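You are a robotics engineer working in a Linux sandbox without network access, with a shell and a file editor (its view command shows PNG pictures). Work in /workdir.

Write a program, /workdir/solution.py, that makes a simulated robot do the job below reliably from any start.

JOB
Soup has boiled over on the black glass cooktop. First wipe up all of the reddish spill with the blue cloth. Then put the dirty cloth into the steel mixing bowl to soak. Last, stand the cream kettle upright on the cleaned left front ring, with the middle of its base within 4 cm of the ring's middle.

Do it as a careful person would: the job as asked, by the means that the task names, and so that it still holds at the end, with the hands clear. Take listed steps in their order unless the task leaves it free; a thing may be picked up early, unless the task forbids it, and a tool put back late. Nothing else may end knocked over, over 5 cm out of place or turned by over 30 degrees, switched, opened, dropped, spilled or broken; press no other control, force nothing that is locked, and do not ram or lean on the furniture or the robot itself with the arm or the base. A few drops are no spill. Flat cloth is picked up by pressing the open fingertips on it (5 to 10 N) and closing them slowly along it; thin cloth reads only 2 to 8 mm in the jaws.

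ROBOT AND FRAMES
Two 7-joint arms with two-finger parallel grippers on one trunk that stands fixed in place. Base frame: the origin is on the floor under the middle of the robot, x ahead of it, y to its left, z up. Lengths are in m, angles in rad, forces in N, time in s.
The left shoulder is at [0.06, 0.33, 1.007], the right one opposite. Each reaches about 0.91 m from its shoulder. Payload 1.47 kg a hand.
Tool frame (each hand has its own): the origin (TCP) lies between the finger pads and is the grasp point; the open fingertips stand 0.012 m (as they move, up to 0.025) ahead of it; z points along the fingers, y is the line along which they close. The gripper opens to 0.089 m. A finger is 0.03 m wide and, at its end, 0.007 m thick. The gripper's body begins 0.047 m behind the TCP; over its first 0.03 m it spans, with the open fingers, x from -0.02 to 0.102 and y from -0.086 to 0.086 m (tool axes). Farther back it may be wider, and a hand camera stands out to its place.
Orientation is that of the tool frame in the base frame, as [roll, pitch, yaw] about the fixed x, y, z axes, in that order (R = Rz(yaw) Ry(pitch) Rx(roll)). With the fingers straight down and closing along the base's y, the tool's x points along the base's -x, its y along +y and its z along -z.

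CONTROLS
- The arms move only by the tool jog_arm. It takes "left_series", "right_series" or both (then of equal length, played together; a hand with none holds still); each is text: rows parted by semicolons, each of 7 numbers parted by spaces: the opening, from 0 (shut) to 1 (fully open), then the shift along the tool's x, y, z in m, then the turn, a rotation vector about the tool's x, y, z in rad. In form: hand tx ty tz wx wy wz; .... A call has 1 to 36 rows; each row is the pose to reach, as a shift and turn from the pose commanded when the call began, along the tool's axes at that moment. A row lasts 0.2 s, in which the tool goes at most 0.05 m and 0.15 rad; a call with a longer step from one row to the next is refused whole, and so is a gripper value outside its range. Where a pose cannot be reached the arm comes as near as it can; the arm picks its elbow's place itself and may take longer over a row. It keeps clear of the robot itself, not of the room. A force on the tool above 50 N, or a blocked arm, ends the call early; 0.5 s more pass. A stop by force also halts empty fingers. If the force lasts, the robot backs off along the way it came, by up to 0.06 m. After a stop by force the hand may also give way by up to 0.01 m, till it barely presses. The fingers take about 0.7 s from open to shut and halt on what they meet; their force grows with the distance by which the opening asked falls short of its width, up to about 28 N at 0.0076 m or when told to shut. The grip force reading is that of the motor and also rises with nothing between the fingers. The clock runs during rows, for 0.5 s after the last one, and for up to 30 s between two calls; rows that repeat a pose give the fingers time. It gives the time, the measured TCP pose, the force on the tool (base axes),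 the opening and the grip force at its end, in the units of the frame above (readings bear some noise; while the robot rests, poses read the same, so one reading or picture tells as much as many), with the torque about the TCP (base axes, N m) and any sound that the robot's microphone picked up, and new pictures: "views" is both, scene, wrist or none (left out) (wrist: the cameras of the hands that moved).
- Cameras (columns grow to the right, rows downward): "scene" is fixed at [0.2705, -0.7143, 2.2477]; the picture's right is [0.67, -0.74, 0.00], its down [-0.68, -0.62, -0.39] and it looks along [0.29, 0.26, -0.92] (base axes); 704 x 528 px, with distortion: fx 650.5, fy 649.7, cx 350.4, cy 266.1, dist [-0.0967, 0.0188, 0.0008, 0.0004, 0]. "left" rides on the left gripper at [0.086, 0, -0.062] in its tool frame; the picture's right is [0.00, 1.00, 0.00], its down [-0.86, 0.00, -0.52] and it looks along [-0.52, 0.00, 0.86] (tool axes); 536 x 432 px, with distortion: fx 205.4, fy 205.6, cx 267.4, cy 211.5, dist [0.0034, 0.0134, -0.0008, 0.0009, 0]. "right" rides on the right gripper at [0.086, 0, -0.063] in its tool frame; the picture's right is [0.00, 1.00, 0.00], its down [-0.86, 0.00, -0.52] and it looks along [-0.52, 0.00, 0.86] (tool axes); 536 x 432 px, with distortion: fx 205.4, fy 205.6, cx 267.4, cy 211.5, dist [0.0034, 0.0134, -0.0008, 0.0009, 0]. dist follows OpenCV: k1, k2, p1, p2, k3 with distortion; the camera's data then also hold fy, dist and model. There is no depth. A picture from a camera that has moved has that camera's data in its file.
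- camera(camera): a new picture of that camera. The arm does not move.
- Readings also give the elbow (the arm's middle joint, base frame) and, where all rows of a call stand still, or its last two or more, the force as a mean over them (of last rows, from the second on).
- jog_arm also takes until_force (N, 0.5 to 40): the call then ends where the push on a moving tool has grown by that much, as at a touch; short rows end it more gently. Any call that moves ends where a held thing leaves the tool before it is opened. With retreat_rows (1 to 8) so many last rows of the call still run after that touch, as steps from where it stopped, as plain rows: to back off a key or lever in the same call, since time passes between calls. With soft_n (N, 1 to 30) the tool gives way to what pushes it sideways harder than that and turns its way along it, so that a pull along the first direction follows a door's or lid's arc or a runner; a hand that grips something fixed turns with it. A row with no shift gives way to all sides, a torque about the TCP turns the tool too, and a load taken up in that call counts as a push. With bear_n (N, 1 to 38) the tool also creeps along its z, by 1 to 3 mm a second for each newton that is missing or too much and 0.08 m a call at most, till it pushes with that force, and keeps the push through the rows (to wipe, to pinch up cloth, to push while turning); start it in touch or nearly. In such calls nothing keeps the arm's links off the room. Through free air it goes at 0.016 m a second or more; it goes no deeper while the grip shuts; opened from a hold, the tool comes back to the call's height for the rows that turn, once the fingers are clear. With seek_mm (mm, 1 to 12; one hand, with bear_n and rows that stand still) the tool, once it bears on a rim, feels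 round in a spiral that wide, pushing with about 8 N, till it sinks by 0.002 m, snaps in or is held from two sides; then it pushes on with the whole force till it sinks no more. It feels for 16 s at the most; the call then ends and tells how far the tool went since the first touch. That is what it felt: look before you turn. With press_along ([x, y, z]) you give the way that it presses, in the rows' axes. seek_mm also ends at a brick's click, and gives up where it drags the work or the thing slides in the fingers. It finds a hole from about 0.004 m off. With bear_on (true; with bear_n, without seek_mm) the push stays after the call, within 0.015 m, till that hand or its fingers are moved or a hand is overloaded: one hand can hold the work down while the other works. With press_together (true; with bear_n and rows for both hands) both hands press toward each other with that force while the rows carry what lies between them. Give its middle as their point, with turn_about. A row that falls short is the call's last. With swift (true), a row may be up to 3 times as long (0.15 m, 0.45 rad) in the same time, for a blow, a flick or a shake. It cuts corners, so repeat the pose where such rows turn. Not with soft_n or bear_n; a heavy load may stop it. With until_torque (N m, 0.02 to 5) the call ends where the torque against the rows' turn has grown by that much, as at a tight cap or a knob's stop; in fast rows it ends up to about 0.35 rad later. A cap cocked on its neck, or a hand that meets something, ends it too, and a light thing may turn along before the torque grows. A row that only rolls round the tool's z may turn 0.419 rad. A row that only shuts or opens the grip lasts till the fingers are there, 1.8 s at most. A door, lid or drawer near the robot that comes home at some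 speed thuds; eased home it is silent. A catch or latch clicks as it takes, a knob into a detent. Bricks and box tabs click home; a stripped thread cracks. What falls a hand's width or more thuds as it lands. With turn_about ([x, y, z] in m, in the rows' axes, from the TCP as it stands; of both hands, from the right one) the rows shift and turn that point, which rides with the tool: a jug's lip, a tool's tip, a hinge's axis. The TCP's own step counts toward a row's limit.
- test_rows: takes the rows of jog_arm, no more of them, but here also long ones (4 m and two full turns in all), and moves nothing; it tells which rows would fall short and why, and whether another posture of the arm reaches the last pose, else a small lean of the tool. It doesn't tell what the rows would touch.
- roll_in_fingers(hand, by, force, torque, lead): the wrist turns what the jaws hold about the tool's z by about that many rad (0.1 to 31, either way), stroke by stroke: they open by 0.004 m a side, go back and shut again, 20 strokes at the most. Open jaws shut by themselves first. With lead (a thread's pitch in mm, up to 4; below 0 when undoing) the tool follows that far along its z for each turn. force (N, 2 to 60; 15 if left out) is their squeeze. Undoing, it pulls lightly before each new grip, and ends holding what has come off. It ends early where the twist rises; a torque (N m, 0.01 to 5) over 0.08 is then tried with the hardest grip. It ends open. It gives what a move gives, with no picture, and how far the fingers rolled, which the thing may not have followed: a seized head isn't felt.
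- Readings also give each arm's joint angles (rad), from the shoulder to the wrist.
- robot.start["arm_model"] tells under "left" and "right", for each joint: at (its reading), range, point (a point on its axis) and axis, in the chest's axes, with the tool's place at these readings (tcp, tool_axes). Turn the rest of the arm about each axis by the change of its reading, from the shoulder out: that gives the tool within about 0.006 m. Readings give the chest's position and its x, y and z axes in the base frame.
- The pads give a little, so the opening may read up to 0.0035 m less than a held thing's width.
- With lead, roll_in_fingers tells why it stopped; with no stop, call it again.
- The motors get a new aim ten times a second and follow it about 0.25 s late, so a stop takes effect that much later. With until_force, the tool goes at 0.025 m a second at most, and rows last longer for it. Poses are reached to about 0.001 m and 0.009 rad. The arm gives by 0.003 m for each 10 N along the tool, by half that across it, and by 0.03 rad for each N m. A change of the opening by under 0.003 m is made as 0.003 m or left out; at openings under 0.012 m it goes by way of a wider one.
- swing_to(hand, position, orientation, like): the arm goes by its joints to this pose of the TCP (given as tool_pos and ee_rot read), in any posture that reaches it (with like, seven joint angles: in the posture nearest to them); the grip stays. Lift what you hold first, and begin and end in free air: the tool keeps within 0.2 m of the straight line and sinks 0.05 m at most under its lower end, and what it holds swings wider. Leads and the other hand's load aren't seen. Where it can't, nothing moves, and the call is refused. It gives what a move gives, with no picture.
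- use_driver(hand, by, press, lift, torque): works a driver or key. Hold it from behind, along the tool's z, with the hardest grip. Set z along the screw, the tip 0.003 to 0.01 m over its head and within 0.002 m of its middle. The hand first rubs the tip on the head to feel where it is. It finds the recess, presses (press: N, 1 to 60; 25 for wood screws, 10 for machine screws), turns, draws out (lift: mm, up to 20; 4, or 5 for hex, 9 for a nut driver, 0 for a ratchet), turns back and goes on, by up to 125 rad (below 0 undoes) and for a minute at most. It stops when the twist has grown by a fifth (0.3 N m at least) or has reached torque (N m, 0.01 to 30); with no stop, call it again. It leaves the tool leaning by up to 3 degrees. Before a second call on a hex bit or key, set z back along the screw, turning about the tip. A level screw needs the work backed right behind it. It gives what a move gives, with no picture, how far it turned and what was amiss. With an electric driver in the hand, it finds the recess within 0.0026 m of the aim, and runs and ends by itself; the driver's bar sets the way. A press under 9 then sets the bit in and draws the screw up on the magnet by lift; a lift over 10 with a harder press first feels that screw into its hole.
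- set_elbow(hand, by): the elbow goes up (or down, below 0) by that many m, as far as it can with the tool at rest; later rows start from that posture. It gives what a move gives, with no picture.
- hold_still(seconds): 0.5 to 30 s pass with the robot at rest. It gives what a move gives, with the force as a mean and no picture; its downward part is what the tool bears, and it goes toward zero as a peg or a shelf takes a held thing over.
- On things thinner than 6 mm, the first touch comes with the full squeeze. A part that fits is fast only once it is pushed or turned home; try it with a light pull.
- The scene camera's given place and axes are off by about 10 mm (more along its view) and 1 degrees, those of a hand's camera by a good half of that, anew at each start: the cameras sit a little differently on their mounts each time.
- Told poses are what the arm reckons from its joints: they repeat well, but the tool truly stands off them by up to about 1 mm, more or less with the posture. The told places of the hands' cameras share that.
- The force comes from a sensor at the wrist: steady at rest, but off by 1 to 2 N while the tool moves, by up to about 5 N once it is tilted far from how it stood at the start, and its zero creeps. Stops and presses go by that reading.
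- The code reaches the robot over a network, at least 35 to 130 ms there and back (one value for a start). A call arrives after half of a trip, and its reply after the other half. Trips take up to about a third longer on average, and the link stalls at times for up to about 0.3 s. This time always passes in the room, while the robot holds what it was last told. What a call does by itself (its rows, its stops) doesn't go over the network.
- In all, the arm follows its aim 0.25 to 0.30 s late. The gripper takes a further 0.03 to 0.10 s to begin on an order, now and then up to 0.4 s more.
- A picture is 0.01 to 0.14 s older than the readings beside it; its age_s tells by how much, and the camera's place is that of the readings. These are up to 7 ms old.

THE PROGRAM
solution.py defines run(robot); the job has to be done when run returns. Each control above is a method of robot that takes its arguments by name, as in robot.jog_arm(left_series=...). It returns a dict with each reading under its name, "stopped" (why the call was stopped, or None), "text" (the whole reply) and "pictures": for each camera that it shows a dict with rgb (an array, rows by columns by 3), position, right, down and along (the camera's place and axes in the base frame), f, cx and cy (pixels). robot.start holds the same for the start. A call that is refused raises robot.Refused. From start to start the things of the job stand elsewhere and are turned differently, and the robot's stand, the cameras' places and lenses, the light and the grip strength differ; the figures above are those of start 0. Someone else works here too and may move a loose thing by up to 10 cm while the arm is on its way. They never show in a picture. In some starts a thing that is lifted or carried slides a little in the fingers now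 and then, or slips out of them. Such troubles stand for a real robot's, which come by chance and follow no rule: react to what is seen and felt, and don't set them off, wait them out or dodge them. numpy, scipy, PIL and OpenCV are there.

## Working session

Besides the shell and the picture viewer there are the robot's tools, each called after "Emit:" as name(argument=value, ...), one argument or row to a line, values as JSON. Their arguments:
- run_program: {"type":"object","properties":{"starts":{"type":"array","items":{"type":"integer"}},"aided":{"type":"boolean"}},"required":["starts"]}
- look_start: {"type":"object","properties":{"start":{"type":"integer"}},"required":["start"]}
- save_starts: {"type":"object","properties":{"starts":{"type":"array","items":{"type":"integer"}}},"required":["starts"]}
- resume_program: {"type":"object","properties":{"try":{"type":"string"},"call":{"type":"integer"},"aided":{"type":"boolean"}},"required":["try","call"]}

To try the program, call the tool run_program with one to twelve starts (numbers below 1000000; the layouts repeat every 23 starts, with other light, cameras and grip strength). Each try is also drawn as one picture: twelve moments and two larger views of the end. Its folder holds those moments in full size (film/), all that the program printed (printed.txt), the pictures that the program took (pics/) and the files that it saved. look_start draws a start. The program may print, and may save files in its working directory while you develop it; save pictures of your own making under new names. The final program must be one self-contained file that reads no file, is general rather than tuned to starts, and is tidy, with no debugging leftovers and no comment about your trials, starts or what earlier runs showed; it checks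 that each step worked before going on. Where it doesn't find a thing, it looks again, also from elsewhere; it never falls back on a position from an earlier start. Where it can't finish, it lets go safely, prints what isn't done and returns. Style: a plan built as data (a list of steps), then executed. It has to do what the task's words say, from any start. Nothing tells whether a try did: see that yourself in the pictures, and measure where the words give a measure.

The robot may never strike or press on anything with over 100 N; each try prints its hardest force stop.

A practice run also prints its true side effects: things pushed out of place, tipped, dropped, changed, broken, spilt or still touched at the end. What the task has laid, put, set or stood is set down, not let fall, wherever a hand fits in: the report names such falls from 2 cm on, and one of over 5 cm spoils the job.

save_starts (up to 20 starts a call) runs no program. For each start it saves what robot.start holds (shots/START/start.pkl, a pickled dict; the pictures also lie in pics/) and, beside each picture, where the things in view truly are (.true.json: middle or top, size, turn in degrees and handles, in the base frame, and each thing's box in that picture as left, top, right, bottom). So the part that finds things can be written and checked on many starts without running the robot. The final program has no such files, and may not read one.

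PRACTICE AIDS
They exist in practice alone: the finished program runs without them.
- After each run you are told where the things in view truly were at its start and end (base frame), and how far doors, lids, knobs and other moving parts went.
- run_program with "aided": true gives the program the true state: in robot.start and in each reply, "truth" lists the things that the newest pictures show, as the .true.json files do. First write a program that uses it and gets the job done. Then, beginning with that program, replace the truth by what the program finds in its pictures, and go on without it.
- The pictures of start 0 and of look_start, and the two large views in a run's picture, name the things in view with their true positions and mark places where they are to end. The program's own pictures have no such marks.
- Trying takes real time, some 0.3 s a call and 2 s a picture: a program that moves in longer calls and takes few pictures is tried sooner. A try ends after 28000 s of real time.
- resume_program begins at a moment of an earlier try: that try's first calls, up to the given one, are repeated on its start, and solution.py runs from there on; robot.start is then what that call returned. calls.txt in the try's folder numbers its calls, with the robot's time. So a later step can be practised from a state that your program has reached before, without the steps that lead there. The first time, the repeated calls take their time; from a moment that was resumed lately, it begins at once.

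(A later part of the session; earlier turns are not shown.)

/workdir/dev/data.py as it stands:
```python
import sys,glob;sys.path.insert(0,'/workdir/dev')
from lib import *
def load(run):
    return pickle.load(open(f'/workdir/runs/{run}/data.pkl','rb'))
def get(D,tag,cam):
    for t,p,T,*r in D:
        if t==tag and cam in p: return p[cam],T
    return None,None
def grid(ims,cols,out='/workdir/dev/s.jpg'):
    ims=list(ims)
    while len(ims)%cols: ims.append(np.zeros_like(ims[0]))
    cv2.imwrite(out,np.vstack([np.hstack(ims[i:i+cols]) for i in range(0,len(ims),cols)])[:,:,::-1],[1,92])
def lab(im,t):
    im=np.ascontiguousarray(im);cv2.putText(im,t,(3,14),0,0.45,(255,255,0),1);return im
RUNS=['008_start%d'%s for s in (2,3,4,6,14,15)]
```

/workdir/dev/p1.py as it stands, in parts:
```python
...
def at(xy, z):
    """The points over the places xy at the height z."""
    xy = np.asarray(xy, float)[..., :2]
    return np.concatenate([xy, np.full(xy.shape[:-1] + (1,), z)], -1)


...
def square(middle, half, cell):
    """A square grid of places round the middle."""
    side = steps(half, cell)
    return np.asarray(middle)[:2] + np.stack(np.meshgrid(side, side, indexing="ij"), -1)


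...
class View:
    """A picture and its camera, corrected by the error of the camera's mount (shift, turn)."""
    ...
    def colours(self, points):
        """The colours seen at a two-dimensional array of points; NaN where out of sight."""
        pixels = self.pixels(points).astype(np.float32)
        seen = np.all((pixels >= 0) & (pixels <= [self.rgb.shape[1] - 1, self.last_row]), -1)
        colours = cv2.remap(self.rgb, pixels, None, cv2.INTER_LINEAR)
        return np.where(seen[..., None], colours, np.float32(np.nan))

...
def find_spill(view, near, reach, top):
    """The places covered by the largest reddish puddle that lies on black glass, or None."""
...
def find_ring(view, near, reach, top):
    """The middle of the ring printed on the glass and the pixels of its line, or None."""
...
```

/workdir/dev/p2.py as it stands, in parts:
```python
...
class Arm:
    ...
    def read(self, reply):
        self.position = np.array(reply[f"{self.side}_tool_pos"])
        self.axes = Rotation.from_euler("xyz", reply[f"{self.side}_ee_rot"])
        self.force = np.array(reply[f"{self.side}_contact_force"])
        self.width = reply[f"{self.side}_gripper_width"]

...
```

Emit:
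run_program(
  starts=[5000,5001,5002,5003,5004,5005,5006,5007,5008,5009,5010,5011],
  aided=false,
)

```text
start 5000: the program ran to its end; ended at 208 s after 99 calls; force stops 0; side effects: none; picture: runs/018_start5000/film.png
truly, at the start (base frame, m): blue microfiber cloth middle [0.752, -0.119, 0.921], its own corners [[0.687, -0.293, 0.918], [0.7, -0.292, 0.925], [0.656, 0.027, 0.924], [0.654, 0.028, 0.918]], 52% lying open; steel mixing bowl middle [0.485, -0.457, 0.965], turned -117.0 degrees; stovetop kettle middle [0.76, -0.458, 1.05], turned -90.0 degrees; left front ring top [0.536, -0.111, 0.915], turned -90.0 degrees
truly, at the end (base frame, m): blue microfiber cloth middle [0.484, -0.45, 0.954], its own corners [[0.424, -0.502, 0.952], [0.444, -0.52, 0.956], [0.401, -0.453, 0.963], [0.412, -0.451, 0.95]], 15% lying open; steel mixing bowl middle [0.485, -0.457, 0.965], turned -117.0 degrees; stovetop kettle middle [0.537, -0.132, 1.05], turned -88.0 degrees; left front ring top [0.536, -0.111, 0.915], turned -90.0 degrees; kettle lid middle [0.536, -0.114, 1.062], turned -88.0 degrees; kettle whistle cap middle [0.54, -0.237, 1.045], turned to -0.0 degrees (shut 0.0, open 70.0); power boost button middle [0.924, 0.06, 1.082], slid to -0.0 (shut 0.0, open 0.003); left front knob middle [0.928, 0.031, 1.127], turned to 0.0 degrees (shut 0.0, open 300.0); white scrub sponge middle [0.582, 0.5, 0.914]; left rear knob middle [0.927, -0.044, 1.127], turned to 0.0 degrees (shut 0.0, open 300.0); cooktop spray trigger middle [0.87, 0.437, 1.111], turned to -0.0 degrees (shut 0.0, open 24.0); cooktop spray bottle middle [0.874, 0.396, 1.022], turned -84.0 degrees
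truly, parts that move: power boost button slides from 0 (shut) to 3 (open) mm: -0 at the start, -0 to -0 on the way, -0 at the end; left front knob turns from 0 (shut) to 300 (open) degrees: 0 at the start, 0 to 0 on the way, 0 at the end; left rear knob turns from 0 (shut) to 300 (open) degrees: 0 at the start, 0 to 0 on the way, 0 at the end; cooktop spray trigger turns from 0 (shut) to 24 (open) degrees: -0 at the start, -0 to -0 on the way, -0 at the end; oven heat knob turns from 0 (shut) to 300 (open) degrees: 0 at the start, 0 to 0 on the way, 0 at the end; panel lock key slides from 0 (shut) to 2 (open) mm: -0 at the start, -0 to -0 on the way, -0 at the end; clear key slides from 0 (shut) to 2 (open) mm: -0 at the start, -0 to -0 on the way, -0 at the end; bake key slides from 0 (shut) to 2 (open) mm: -0 at the start, -0 to -0 on the way, -0 at the end
The job is done.

start 5001: the program ran to its end; ended at 222 s after 99 calls; force stops 0; side effects: none; picture: runs/018_start5001/film.png
truly, at the start (base frame, m): blue microfiber cloth middle [0.802, -0.119, 0.921], its own corners [[0.737, -0.293, 0.918], [0.75, -0.292, 0.925], [0.706, 0.027, 0.924], [0.704, 0.028, 0.918]], 52% lying open; steel mixing bowl middle [0.544, -0.528, 0.965], turned 100.0 degrees; stovetop kettle middle [0.81, -0.458, 1.05], turned -90.0 degrees; left front ring top [0.586, -0.111, 0.915], turned -90.0 degrees
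truly, at the end (base frame, m): blue microfiber cloth middle [0.536, -0.526, 0.956], its own corners [[0.474, -0.554, 0.979], [0.485, -0.59, 0.968], [0.457, -0.502, 0.983], [0.483, -0.49, 0.949]], 17% lying open; steel mixing bowl middle [0.544, -0.528, 0.965], turned 100.0 degrees; stovetop kettle middle [0.588, -0.129, 1.05], turned -89.0 degrees; left front ring top [0.586, -0.111, 0.915], turned -90.0 degrees; kettle lid middle [0.588, -0.111, 1.062], turned -89.0 degrees; kettle whistle cap middle [0.591, -0.234, 1.045], turned to -0.0 degrees (shut 0.0, open 70.0); power boost button middle [0.974, 0.06, 1.082], slid to -0.0 (shut 0.0, open 0.003); left front knob middle [0.978, 0.031, 1.127], turned to 0.0 degrees (shut 0.0, open 300.0); left rear knob middle [0.977, -0.044, 1.127], turned to 0.0 degrees (shut 0.0, open 300.0); white scrub sponge middle [0.632, 0.5, 0.914]
truly, parts that move: power boost button slides from 0 (shut) to 3 (open) mm: -0 at the start, -0 to -0 on the way, -0 at the end; left front knob turns from 0 (shut) to 300 (open) degrees: 0 at the start, 0 to 0 on the way, 0 at the end; left rear knob turns from 0 (shut) to 300 (open) degrees: 0 at the start, 0 to 0 on the way, 0 at the end; oven heat knob turns from 0 (shut) to 300 (open) degrees: 0 at the start, 0 to 0 on the way, 0 at the end; panel lock key slides from 0 (shut) to 2 (open) mm: -0 at the start, -0 to -0 on the way, -0 at the end; clear key slides from 0 (shut) to 2 (open) mm: -0 at the start, -0 to -0 on the way, -0 at the end; bake key slides from 0 (shut) to 2 (open) mm: -0 at the start, -0 to -0 on the way, -0 at the end; oven light key slides from 0 (shut) to 2 (open) mm: -0 at the start, -0 to -0 on the way, -0 at the end
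The job is done.

start 5002: the program ran to its end; ended at 205 s after 99 calls; force stops 0; side effects: none; picture: runs/018_start5002/film.png
truly, at the start (base frame, m): blue microfiber cloth middle [0.752, -0.169, 0.921], its own corners [[0.687, -0.343, 0.918], [0.7, -0.342, 0.925], [0.656, -0.023, 0.924], [0.654, -0.022, 0.918]], 52% lying open; steel mixing bowl middle [0.504, -0.534, 0.965], turned -88.0 degrees; stovetop kettle middle [0.76, -0.508, 1.05], turned -90.0 degrees; left front ring top [0.536, -0.161, 0.915], turned -90.0 degrees
truly, at the end (base frame, m): blue microfiber cloth middle [0.509, -0.527, 0.955], its own corners [[0.443, -0.55, 0.938], [0.452, -0.58, 0.946], [0.421, -0.527, 0.962], [0.443, -0.516, 0.939]], 15% lying open; steel mixing bowl middle [0.504, -0.534, 0.965], turned -88.0 degrees; stovetop kettle middle [0.54, -0.181, 1.05], turned -86.0 degrees; left front ring top [0.536, -0.161, 0.915], turned -90.0 degrees; kettle lid middle [0.539, -0.163, 1.062], turned -86.0 degrees; kettle whistle cap middle [0.548, -0.286, 1.045], turned to -0.0 degrees (shut 0.0, open 70.0); power boost button middle [0.924, 0.01, 1.082], slid to -0.0 (shut 0.0, open 0.003); left front knob middle [0.928, -0.019, 1.127], turned to 0.0 degrees (shut 0.0, open 300.0); left rear knob middle [0.927, -0.094, 1.127], turned to 0.0 degrees (shut 0.0, open 300.0); cooktop spray bottle middle [0.874, 0.346, 1.022], turned -84.0 degrees; cooktop spray trigger middle [0.87, 0.387, 1.111], turned to -0.0 degrees (shut 0.0, open 24.0); oven heat knob middle [0.927, -0.169, 1.127], turned to 0.0 degrees (shut 0.0, open 300.0)
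truly, parts that move: power boost button slides from 0 (shut) to 3 (open) mm: -0 at the start, -0 to -0 on the way, -0 at the end; left front knob turns from 0 (shut) to 300 (open) degrees: 0 at the start, 0 to 0 on the way, 0 at the end; left rear knob turns from 0 (shut) to 300 (open) degrees: 0 at the start, 0 to 0 on the way, 0 at the end; cooktop spray trigger turns from 0 (shut) to 24 (open) degrees: -0 at the start, -0 to -0 on the way, -0 at the end; oven heat knob turns from 0 (shut) to 300 (open) degrees: 0 at the start, 0 to 0 on the way, 0 at the end; clear key slides from 0 (shut) to 2 (open) mm: -0 at the start, -0 to -0 on the way, -0 at the end; panel lock key slides from 0 (shut) to 2 (open) mm: -0 at the start, -0 to -0 on the way, -0 at the end; oven light key slides from 0 (shut) to 2 (open) mm: -0 at the start, -0 to -0 on the way, -0 at the end
The job is done.

start 5003: the program ran to its end; ended at 212 s after 99 calls; force stops 0; side effects: none; picture: runs/018_start5003/film.png
truly, at the start (base frame, m): blue microfiber cloth middle [0.752, -0.169, 0.921], its own corners [[0.687, -0.343, 0.918], [0.7, -0.342, 0.925], [0.656, -0.023, 0.924], [0.654, -0.022, 0.918]], 52% lying open; steel mixing bowl middle [0.471, -0.477, 0.965], turned -85.0 degrees; stovetop kettle middle [0.76, -0.508, 1.05], turned -90.0 degrees; left front ring top [0.536, -0.161, 0.915], turned -90.0 degrees
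truly, at the end (base frame, m): blue microfiber cloth middle [0.473, -0.47, 0.954], its own corners [[0.41, -0.5, 0.941], [0.42, -0.517, 0.94], [0.393, -0.477, 0.957], [0.403, -0.471, 0.944]], 15% lying open; steel mixing bowl middle [0.471, -0.477, 0.965], turned -85.0 degrees; stovetop kettle middle [0.537, -0.18, 1.05], turned -86.0 degrees; left front ring top [0.536, -0.161, 0.915], turned -90.0 degrees; kettle lid middle [0.536, -0.162, 1.062], turned -86.0 degrees; kettle whistle cap middle [0.545, -0.285, 1.045], turned to -0.0 degrees (shut 0.0, open 70.0); power boost button middle [0.924, 0.01, 1.082], slid to -0.0 (shut 0.0, open 0.003); left front knob middle [0.928, -0.019, 1.127], turned to 0.0 degrees (shut 0.0, open 300.0); left rear knob middle [0.927, -0.094, 1.127], turned to 0.0 degrees (shut 0.0, open 300.0); white scrub sponge middle [0.582, 0.45, 0.914]
truly, parts that move: power boost button slides from 0 (shut) to 3 (open) mm: -0 at the start, -0 to -0 on the way, -0 at the end; left front knob turns from 0 (shut) to 300 (open) degrees: 0 at the start, 0 to 0 on the way, 0 at the end; left rear knob turns from 0 (shut) to 300 (open) degrees: 0 at the start, 0 to 0 on the way, 0 at the end; oven heat knob turns from 0 (shut) to 300 (open) degrees: 0 at the start, 0 to 0 on the way, 0 at the end; panel lock key slides from 0 (shut) to 2 (open) mm: -0 at the start, -0 to -0 on the way, -0 at the end; clear key slides from 0 (shut) to 2 (open) mm: -0 at the start, -0 to -0 on the way, -0 at the end; bake key slides from 0 (shut) to 2 (open) mm: -0 at the start, -0 to -0 on the way, -0 at the end; oven light key slides from 0 (shut) to 2 (open) mm: -0 at the start, -0 to -0 on the way, -0 at the end
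The job is done.

start 5004: the program ran to its end; ended at 212 s after 99 calls; force stops 0; side effects: none; picture: runs/018_start5004/film.png
truly, at the start (base frame, m): blue microfiber cloth middle [0.752, -0.119, 0.921], its own corners [[0.687, -0.293, 0.918], [0.7, -0.292, 0.925], [0.656, 0.027, 0.924], [0.654, 0.028, 0.918]], 52% lying open; steel mixing bowl middle [0.505, -0.464, 0.965], turned 103.0 degrees; stovetop kettle middle [0.76, -0.458, 1.05], turned -90.0 degrees; left front ring top [0.536, -0.111, 0.915], turned -90.0 degrees
truly, at the end (base frame, m): blue microfiber cloth middle [0.501, -0.454, 0.955], its own corners [[0.432, -0.477, 0.952], [0.443, -0.512, 0.96], [0.417, -0.452, 0.975], [0.434, -0.441, 0.95]], 15% lying open; steel mixing bowl middle [0.505, -0.464, 0.965], turned 103.0 degrees; stovetop kettle middle [0.537, -0.129, 1.05], turned -90.0 degrees; left front ring top [0.536, -0.111, 0.915], turned -90.0 degrees; kettle lid middle [0.537, -0.111, 1.062], turned -90.0 degrees; kettle whistle cap middle [0.538, -0.234, 1.045], turned to -0.0 degrees (shut 0.0, open 70.0); power boost button middle [0.924, 0.06, 1.082], slid to -0.0 (shut 0.0, open 0.003); left front knob middle [0.928, 0.031, 1.127], turned to 0.0 degrees (shut 0.0, open 300.0); white scrub sponge middle [0.582, 0.5, 0.914]; cooktop spray trigger middle [0.87, 0.437, 1.111], turned to -0.0 degrees (shut 0.0, open 24.0); cooktop spray bottle middle [0.874, 0.396, 1.022], turned -84.0 degrees; left rear knob middle [0.927, -0.044, 1.127], turned to 0.0 degrees (shut 0.0, open 300.0)
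truly, parts that move: power boost button slides from 0 (shut) to 3 (open) mm: -0 at the start, -0 to -0 on the way, -0 at the end; left front knob turns from 0 (shut) to 300 (open) degrees: 0 at the start, 0 to 0 on the way, 0 at the end; left rear knob turns from 0 (shut) to 300 (open) degrees: 0 at the start, 0 to 0 on the way, 0 at the end; oven heat knob turns from 0 (shut) to 300 (open) degrees: 0 at the start, 0 to 0 on the way, 0 at the end; panel lock key slides from 0 (shut) to 2 (open) mm: -0 at the start, -0 to -0 on the way, -0 at the end; clear key slides from 0 (shut) to 2 (open) mm: -0 at the start, -0 to -0 on the way, -0 at the end; bake key slides from 0 (shut) to 2 (open) mm: -0 at the start, -0 to -0 on the way, -0 at the end; oven light key slides from 0 (shut) to 2 (open) mm: -0 at the start, -0 to -0 on the way, -0 at the end
The job is done.

start 5005: the program ran to its end; ended at 210 s after 103 calls; force stops 0; side effects: none; picture: runs/018_start5005/film.png
truly, at the start (base frame, m): blue microfiber cloth middle [0.752, -0.069, 0.921], its own corners [[0.687, -0.243, 0.918], [0.7, -0.242, 0.925], [0.656, 0.077, 0.924], [0.654, 0.078, 0.918]], 52% lying open; steel mixing bowl middle [0.481, -0.342, 0.965], turned -173.0 degrees; stovetop kettle middle [0.76, -0.408, 1.05], turned -90.0 degrees; left front ring top [0.536, -0.061, 0.915], turned -90.0 degrees
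truly, at the end (base frame, m): blue microfiber cloth middle [0.48, -0.339, 0.955], its own corners [[0.41, -0.381, 0.957], [0.441, -0.399, 0.946], [0.406, -0.306, 0.962], [0.42, -0.304, 0.947]], 16% lying open; steel mixing bowl middle [0.481, -0.342, 0.965], turned -173.0 degrees; stovetop kettle middle [0.539, -0.081, 1.05], turned -87.0 degrees; left front ring top [0.536, -0.061, 0.915], turned -90.0 degrees; kettle lid middle [0.538, -0.064, 1.062], turned -87.0 degrees; kettle whistle cap middle [0.545, -0.187, 1.045], turned to -0.0 degrees (shut 0.0, open 70.0); power boost button middle [0.924, 0.11, 1.082], slid to -0.0 (shut 0.0, open 0.003); left front knob middle [0.928, 0.081, 1.127], turned to 0.0 degrees (shut 0.0, open 300.0); white scrub sponge middle [0.582, 0.55, 0.914]
truly, parts that move: power boost button slides from 0 (shut) to 3 (open) mm: -0 at the start, -0 to -0 on the way, -0 at the end; left front knob turns from 0 (shut) to 300 (open) degrees: 0 at the start, 0 to 0 on the way, 0 at the end; oven heat knob turns from 0 (shut) to 300 (open) degrees: 0 at the start, 0 to 0 on the way, 0 at the end; left rear knob turns from 0 (shut) to 300 (open) degrees: 0 at the start, 0 to 0 on the way, 0 at the end; panel lock key slides from 0 (shut) to 2 (open) mm: -0 at the start, -0 to -0 on the way, -0 at the end; clear key slides from 0 (shut) to 2 (open) mm: -0 at the start, -0 to -0 on the way, -0 at the end; bake key slides from 0 (shut) to 2 (open) mm: -0 at the start, -0 to -0 on the way, -0 at the end; oven light key slides from 0 (shut) to 2 (open) mm: -0 at the start, -0 to -0 on the way, -0 at the end
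The job is done.

start 5006: the program ran to its end; ended at 211 s after 99 calls; force stops 0; side effects: none; picture: runs/018_start5006/film.png
truly, at the start (base frame, m): blue microfiber cloth middle [0.802, -0.119, 0.921], its own corners [[0.737, -0.293, 0.918], [0.75, -0.292, 0.925], [0.706, 0.027, 0.924], [0.704, 0.028, 0.918]], 52% lying open; steel mixing bowl middle [0.545, -0.538, 0.965], turned 106.0 degrees; stovetop kettle middle [0.81, -0.458, 1.05], turned -90.0 degrees; left front ring top [0.586, -0.111, 0.915], turned -90.0 degrees
truly, at the end (base frame, m): blue microfiber cloth middle [0.536, -0.525, 0.955], its own corners [[0.485, -0.569, 0.943], [0.465, -0.563, 0.964], [0.462, -0.503, 0.987], [0.468, -0.535, 0.953]], 16% lying open; steel mixing bowl middle [0.545, -0.538, 0.965], turned 106.0 degrees; stovetop kettle middle [0.588, -0.129, 1.05], turned -87.0 degrees; left front ring top [0.586, -0.111, 0.915], turned -90.0 degrees; kettle lid middle [0.587, -0.111, 1.062], turned -87.0 degrees; kettle whistle cap middle [0.593, -0.234, 1.045], turned to -0.0 degrees (shut 0.0, open 70.0); power boost button middle [0.974, 0.06, 1.082], slid to -0.0 (shut 0.0, open 0.003); left front knob middle [0.978, 0.031, 1.127], turned to 0.0 degrees (shut 0.0, open 300.0); left rear knob middle [0.977, -0.044, 1.127], turned to 0.0 degrees (shut 0.0, open 300.0); white scrub sponge middle [0.632, 0.5, 0.914]; cooktop spray bottle middle [0.924, 0.396, 1.022], turned -84.0 degrees
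truly, parts that move: power boost button slides from 0 (shut) to 3 (open) mm: -0 at the start, -0 to -0 on the way, -0 at the end; left front knob turns from 0 (shut) to 300 (open) degrees: 0 at the start, 0 to 0 on the way, 0 at the end; left rear knob turns from 0 (shut) to 300 (open) degrees: 0 at the start, 0 to 0 on the way, 0 at the end; cooktop spray trigger turns from 0 (shut) to 24 (open) degrees: -0 at the start, -0 to -0 on the way, -0 at the end; oven heat knob turns from 0 (shut) to 300 (open) degrees: 0 at the start, 0 to 0 on the way, 0 at the end; panel lock key slides from 0 (shut) to 2 (open) mm: -0 at the start, -0 to -0 on the way, -0 at the end; clear key slides from 0 (shut) to 2 (open) mm: -0 at the start, -0 to -0 on the way, -0 at the end; bake key slides from 0 (shut) to 2 (open) mm: -0 at the start, -0 to -0 on the way, -0 at the end
The job is done.

start 5007: the program ran to its end; ended at 210 s after 99 calls; force stops 0; side effects: none; picture: runs/018_start5007/film.png
truly, at the start (base frame, m): blue microfiber cloth middle [0.802, -0.119, 0.921], its own corners [[0.737, -0.293, 0.918], [0.75, -0.292, 0.925], [0.706, 0.027, 0.924], [0.704, 0.028, 0.918]], 52% lying open; steel mixing bowl middle [0.57, -0.48, 0.965], turned 98.0 degrees; stovetop kettle middle [0.81, -0.458, 1.05], turned -90.0 degrees; left front ring top [0.586, -0.111, 0.915], turned -90.0 degrees
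truly, at the end (base frame, m): blue microfiber cloth middle [0.561, -0.467, 0.955], its own corners [[0.494, -0.512, 0.961], [0.535, -0.536, 0.942], [0.488, -0.447, 0.975], [0.507, -0.433, 0.955]], 15% lying open; steel mixing bowl middle [0.57, -0.48, 0.965], turned 98.0 degrees; stovetop kettle middle [0.586, -0.129, 1.05], turned -86.0 degrees; left front ring top [0.586, -0.111, 0.915], turned -90.0 degrees; kettle lid middle [0.584, -0.111, 1.062], turned -86.0 degrees; kettle whistle cap middle [0.593, -0.234, 1.045], turned to -0.0 degrees (shut 0.0, open 70.0); power boost button middle [0.974, 0.06, 1.082], slid to -0.0 (shut 0.0, open 0.003); left front knob middle [0.978, 0.031, 1.127], turned to 0.0 degrees (shut 0.0, open 300.0); left rear knob middle [0.977, -0.044, 1.127], turned to 0.0 degrees (shut 0.0, open 300.0)
truly, parts that move: power boost button slides from 0 (shut) to 3 (open) mm: -0 at the start, -0 to -0 on the way, -0 at the end; left front knob turns from 0 (shut) to 300 (open) degrees: 0 at the start, 0 to 0 on the way, 0 at the end; left rear knob turns from 0 (shut) to 300 (open) degrees: 0 at the start, 0 to 0 on the way, 0 at the end; oven heat knob turns from 0 (shut) to 300 (open) degrees: 0 at the start, 0 to 0 on the way, 0 at the end; panel lock key slides from 0 (shut) to 2 (open) mm: -0 at the start, -0 to -0 on the way, -0 at the end; clear key slides from 0 (shut) to 2 (open) mm: -0 at the start, -0 to -0 on the way, -0 at the end; bake key slides from 0 (shut) to 2 (open) mm: -0 at the start, -0 to -0 on the way, -0 at the end; oven light key slides from 0 (shut) to 2 (open) mm: -0 at the start, -0 to -0 on the way, -0 at the end
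The job is done.

start 5008: the program ran to its end; ended at 216 s after 99 calls; force stops 0; side effects: none; picture: runs/018_start5008/film.png
truly, at the start (base frame, m): blue microfiber cloth middle [0.752, -0.119, 0.921], its own corners [[0.687, -0.293, 0.918], [0.7, -0.292, 0.925], [0.656, 0.027, 0.924], [0.654, 0.028, 0.918]], 52% lying open; steel mixing bowl middle [0.494, -0.495, 0.965], turned 115.0 degrees; stovetop kettle middle [0.76, -0.458, 1.05], turned -90.0 degrees; left front ring top [0.536, -0.111, 0.915], turned -90.0 degrees; kettle lid middle [0.76, -0.44, 1.062], turned -90.0 degrees
truly, at the end (base frame, m): blue microfiber cloth middle [0.494, -0.482, 0.955], its own corners [[0.421, -0.515, 0.952], [0.427, -0.511, 0.952], [0.413, -0.471, 0.966], [0.434, -0.461, 0.945]], 14% lying open; steel mixing bowl middle [0.494, -0.495, 0.965], turned 115.0 degrees; stovetop kettle middle [0.536, -0.132, 1.05], turned -90.0 degrees; left front ring top [0.536, -0.111, 0.915], turned -90.0 degrees; kettle lid middle [0.536, -0.114, 1.062], turned -90.0 degrees; kettle whistle cap middle [0.536, -0.237, 1.045], turned to -0.0 degrees (shut 0.0, open 70.0); power boost button middle [0.924, 0.06, 1.082], slid to -0.0 (shut 0.0, open 0.003); white scrub sponge middle [0.582, 0.5, 0.914]; left front knob middle [0.928, 0.031, 1.127], turned to 0.0 degrees (shut 0.0, open 300.0); cooktop spray trigger middle [0.87, 0.437, 1.111], turned to -0.0 degrees (shut 0.0, open 24.0)
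truly, parts that move: power boost button slides from 0 (shut) to 3 (open) mm: -0 at the start, -0 to -0 on the way, -0 at the end; left front knob turns from 0 (shut) to 300 (open) degrees: 0 at the start, 0 to 0 on the way, 0 at the end; oven heat knob turns from 0 (shut) to 300 (open) degrees: 0 at the start, 0 to 0 on the way, 0 at the end; left rear knob turns from 0 (shut) to 300 (open) degrees: 0 at the start, 0 to 0 on the way, 0 at the end; panel lock key slides from 0 (shut) to 2 (open) mm: -0 at the start, -0 to -0 on the way, -0 at the end; clear key slides from 0 (shut) to 2 (open) mm: -0 at the start, -0 to -0 on the way, -0 at the end; bake key slides from 0 (shut) to 2 (open) mm: -0 at the start, -0 to -0 on the way, -0 at the end; oven light key slides from 0 (shut) to 2 (open) mm: -0 at the start, -0 to -0 on the way, -0 at the end
The job is done.

start 5009: the program ran to its end; ended at 215 s after 99 calls; force stops 0; side effects: none; picture: runs/018_start5009/film.png
truly, at the start (base frame, m): blue microfiber cloth middle [0.802, -0.119, 0.921], its own corners [[0.737, -0.293, 0.918], [0.75, -0.292, 0.925], [0.706, 0.027, 0.924], [0.704, 0.028, 0.918]], 52% lying open; steel mixing bowl middle [0.559, -0.523, 0.965], turned -109.0 degrees; stovetop kettle middle [0.81, -0.458, 1.05], turned -90.0 degrees; left front ring top [0.586, -0.111, 0.915], turned -90.0 degrees
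truly, at the end (base frame, m): blue microfiber cloth middle [0.548, -0.516, 0.955], its own corners [[0.499, -0.571, 0.953], [0.54, -0.585, 0.941], [0.477, -0.521, 0.96], [0.502, -0.53, 0.934]], 16% lying open; steel mixing bowl middle [0.559, -0.523, 0.965], turned -109.0 degrees; stovetop kettle middle [0.588, -0.129, 1.05], turned -85.0 degrees; left front ring top [0.586, -0.111, 0.915], turned -90.0 degrees; kettle lid middle [0.587, -0.111, 1.062], turned -85.0 degrees; kettle whistle cap middle [0.597, -0.234, 1.045], turned to -0.0 degrees (shut 0.0, open 70.0); power boost button middle [0.974, 0.06, 1.082], slid to -0.0 (shut 0.0, open 0.003); left front knob middle [0.978, 0.031, 1.127], turned to 0.0 degrees (shut 0.0, open 300.0); left rear knob middle [0.977, -0.044, 1.127], turned to 0.0 degrees (shut 0.0, open 300.0); cooktop spray bottle middle [0.924, 0.396, 1.022], turned -84.0 degrees
truly, parts that move: power boost button slides from 0 (shut) to 3 (open) mm: -0 at the start, -0 to -0 on the way, -0 at the end; left front knob turns from 0 (shut) to 300 (open) degrees: 0 at the start, 0 to 0 on the way, 0 at the end; left rear knob turns from 0 (shut) to 300 (open) degrees: 0 at the start, 0 to 0 on the way, 0 at the end; cooktop spray trigger turns from 0 (shut) to 24 (open) degrees: -0 at the start, -0 to -0 on the way, -0 at the end; oven heat knob turns from 0 (shut) to 300 (open) degrees: 0 at the start, 0 to 0 on the way, 0 at the end; panel lock key slides from 0 (shut) to 2 (open) mm: -0 at the start, -0 to -0 on the way, -0 at the end; clear key slides from 0 (shut) to 2 (open) mm: -0 at the start, -0 to -0 on the way, -0 at the end; bake key slides from 0 (shut) to 2 (open) mm: -0 at the start, -0 to -0 on the way, -0 at the end
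The job is done.

start 5010: the program ran to its end; ended at 206 s after 99 calls; force stops 0; side effects: none; picture: runs/018_start5010/film.png
truly, at the start (base frame, m): blue microfiber cloth middle [0.752, -0.069, 0.921], its own corners [[0.687, -0.243, 0.918], [0.7, -0.242, 0.925], [0.656, 0.077, 0.924], [0.654, 0.078, 0.918]], 52% lying open; steel mixing bowl middle [0.477, -0.42, 0.965], turned -75.0 degrees; stovetop kettle middle [0.76, -0.408, 1.05], turned -90.0 degrees; left front ring top [0.536, -0.061, 0.915], turned -90.0 degrees
truly, at the end (base frame, m): blue microfiber cloth middle [0.476, -0.409, 0.954], its own corners [[0.403, -0.424, 0.951], [0.414, -0.46, 0.951], [0.401, -0.391, 0.958], [0.419, -0.388, 0.942]], 15% lying open; steel mixing bowl middle [0.477, -0.42, 0.965], turned -75.0 degrees; stovetop kettle middle [0.538, -0.079, 1.05], turned -90.0 degrees; left front ring top [0.536, -0.061, 0.915], turned -90.0 degrees; kettle lid middle [0.538, -0.061, 1.062], turned -90.0 degrees; kettle whistle cap middle [0.538, -0.184, 1.045], turned to -0.0 degrees (shut 0.0, open 70.0); power boost button middle [0.924, 0.11, 1.082], slid to -0.0 (shut 0.0, open 0.003); left front knob middle [0.928, 0.081, 1.127], turned to 0.0 degrees (shut 0.0, open 300.0); left rear knob middle [0.927, 0.006, 1.127], turned to 0.0 degrees (shut 0.0, open 300.0); white scrub sponge middle [0.582, 0.55, 0.914]; cooktop spray bottle middle [0.874, 0.446, 1.022], turned -84.0 degrees
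truly, parts that move: power boost button slides from 0 (shut) to 3 (open) mm: -0 at the start, -0 to -0 on the way, -0 at the end; left front knob turns from 0 (shut) to 300 (open) degrees: 0 at the start, 0 to 0 on the way, 0 at the end; left rear knob turns from 0 (shut) to 300 (open) degrees: 0 at the start, 0 to 0 on the way, 0 at the end; oven heat knob turns from 0 (shut) to 300 (open) degrees: 0 at the start, 0 to 0 on the way, 0 at the end; panel lock key slides from 0 (shut) to 2 (open) mm: -0 at the start, -0 to -0 on the way, -0 at the end; clear key slides from 0 (shut) to 2 (open) mm: -0 at the start, -0 to -0 on the way, -0 at the end; bake key slides from 0 (shut) to 2 (open) mm: -0 at the start, -0 to -0 on the way, -0 at the end; oven light key slides from 0 (shut) to 2 (open) mm: -0 at the start, -0 to -0 on the way, -0 at the end
The job is done.

start 5011: the program ran to its end; ended at 207 s after 99 calls; force stops 0; side effects: none; picture: runs/018_start5011/film.png
truly, at the start (base frame, m): blue microfiber cloth middle [0.752, -0.169, 0.921], its own corners [[0.687, -0.343, 0.918], [0.7, -0.342, 0.925], [0.656, -0.023, 0.924], [0.654, -0.022, 0.918]], 52% lying open; steel mixing bowl middle [0.478, -0.501, 0.965], turned 129.0 degrees; stovetop kettle middle [0.76, -0.508, 1.05], turned -90.0 degrees; left front ring top [0.536, -0.161, 0.915], turned -90.0 degrees
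truly, at the end (base frame, m): blue microfiber cloth middle [0.477, -0.493, 0.954], its own corners [[0.417, -0.5, 0.938], [0.418, -0.554, 0.957], [0.405, -0.463, 0.959], [0.412, -0.471, 0.949]], 15% lying open; steel mixing bowl middle [0.478, -0.501, 0.965], turned 129.0 degrees; stovetop kettle middle [0.536, -0.184, 1.05], turned -90.0 degrees; left front ring top [0.536, -0.161, 0.915], turned -90.0 degrees; kettle lid middle [0.536, -0.166, 1.062], turned -90.0 degrees; kettle whistle cap middle [0.536, -0.289, 1.045], turned to -0.0 degrees (shut 0.0, open 70.0); power boost button middle [0.924, 0.01, 1.082], slid to -0.0 (shut 0.0, open 0.003); left front knob middle [0.928, -0.019, 1.127], turned to 0.0 degrees (shut 0.0, open 300.0); white scrub sponge middle [0.582, 0.45, 0.914]; left rear knob middle [0.927, -0.094, 1.127], turned to 0.0 degrees (shut 0.0, open 300.0); cooktop spray bottle middle [0.874, 0.346, 1.022], turned -84.0 degrees
truly, parts that move: power boost button slides from 0 (shut) to 3 (open) mm: -0 at the start, -0 to -0 on the way, -0 at the end; left front knob turns from 0 (shut) to 300 (open) degrees: 0 at the start, 0 to 0 on the way, 0 at the end; left rear knob turns from 0 (shut) to 300 (open) degrees: 0 at the start, 0 to 0 on the way, 0 at the end; oven heat knob turns from 0 (shut) to 300 (open) degrees: 0 at the start, 0 to 0 on the way, 0 at the end; panel lock key slides from 0 (shut) to 2 (open) mm: -0 at the start, -0 to -0 on the way, -0 at the end; clear key slides from 0 (shut) to 2 (open) mm: -0 at the start, -0 to -0 on the way, -0 at the end; bake key slides from 0 (shut) to 2 (open) mm: -0 at the start, -0 to -0 on the way, -0 at the end; oven light key slides from 0 (shut) to 2 (open) mm: -0 at the start, -0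 to -0 on the way, -0 at the end
The job is done.
```

```bash
cd /workdir && ls runs/018_start5000/pics | grep png | tr '\n' ' '; cat runs/018_start5000/pics/$(ls runs/018_start5000/pics | grep json | head -1) | head -c 600; echo; sed -n 68,82p runs/018_start5000/calls.txt | cut -c1-110
```

```text
000_left.png 000_right.png 000_scene.png 004_left.png 005_right.png 008_right.png 012_right.png 015_scene.png 016_scene.png 018_scene.png 019_right.png 021_right.png 023_right.png 034_left.png 035_scene.png 047_right.png 048_left.png 049_scene.png 050_scene.png 062_right.png 063_left.png 064_scene.png 065_scene.png 076_right.png 077_left.png 078_scene.png 080_left.png 081_scene.png 084_right.png 087_right.png 095_right.png 096_right.png 099_right.png 102_right.png 104_right.png 112_scene.png 124_right.png {"position": [0.3769, 0.0072, 1.2981], "right": [0.0003, 1.0, -0.0003], "down": [0.8551, -0.0002, 0.5185], "along": [0.5185, -0.0004, -0.8551], "f": 205.4, "cx": 267.4, "cy": 211.5, "fy": 205.6, "dist": [0.0034, 0.0134, -0.0008, 0.0009, 0], "model": "radial", "age_s": 0.016}
68 144.8 s camera
69 147.1 s jog_arm
70 149.5 s jog_arm
71 152.6 s jog_arm
72 154.8 s jog_arm
73 157.4 s jog_arm
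74 159.7 s jog_arm
75 159.8 s camera
76 159.9 s camera
77 162.4 s jog_arm
78 162.5 s camera
79 164.1 s jog_arm
80 169.0 s jog_arm
81 169.1 s camera
82 170.9 s jog_arm
```

```bash
cd /workdir && cat > dev/verify.py <<'E'
import sys,glob,json;sys.path.insert(0,'dev')
from data import *
exec(open('dev/p1.py').read())
def pic(f):
    p=json.load(open(f[:-4]+'.json'));p['rgb']=cv2.imread(f)[:,:,::-1].copy();return p
ims=[];S=200
dirs=sys.argv[1:]
cols=[]
for d in dirs:
    R=sorted(glob.glob(d+'/pics/*_right.png'));n=d.split('start')[-1]
    P=[pic(f) for f in R]
    top=0.915
    v0=View('right',P[1],{});sp=find_spill(v0,(0.55,-0.12),0.2,top);ring=find_ring(v0,sp.mean(0),0.07,top)[0]
    # the look down on the bowl after the cloth was let go: last one from 0.3 m with a 0.6 rad lean
    k=max(i for i,p in enumerate(P) if p['position'][1]<ring[1]-0.2 and p['along'][2]<-0.97)
    g=square(ring,0.17,0.34/S)[::-1,::-1]
    def tv(p): return cv2.resize(np.clip(np.nan_to_num(View('right',p,{}).colours(at(g,top)))*3.5,0,255).astype(np.uint8),(S,S))
    cols.append([lab(tv(P[1]),n+' before'),lab(tv(P[k]),n+' after'),lab(cv2.resize(P[k]['rgb'][60:330,133:403],(S,S)),n+' bowl')])
out=[]
for a in range(0,len(cols),6):
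    part=cols[a:a+6];part+=[[np.zeros((S,S,3),np.uint8)]*3]*(6-len(part))
    for r in range(3): out+=[c[r] for c in part]
grid(out,6)
E
python dev/verify.py runs/018_start*
```

```text
(no output)
```

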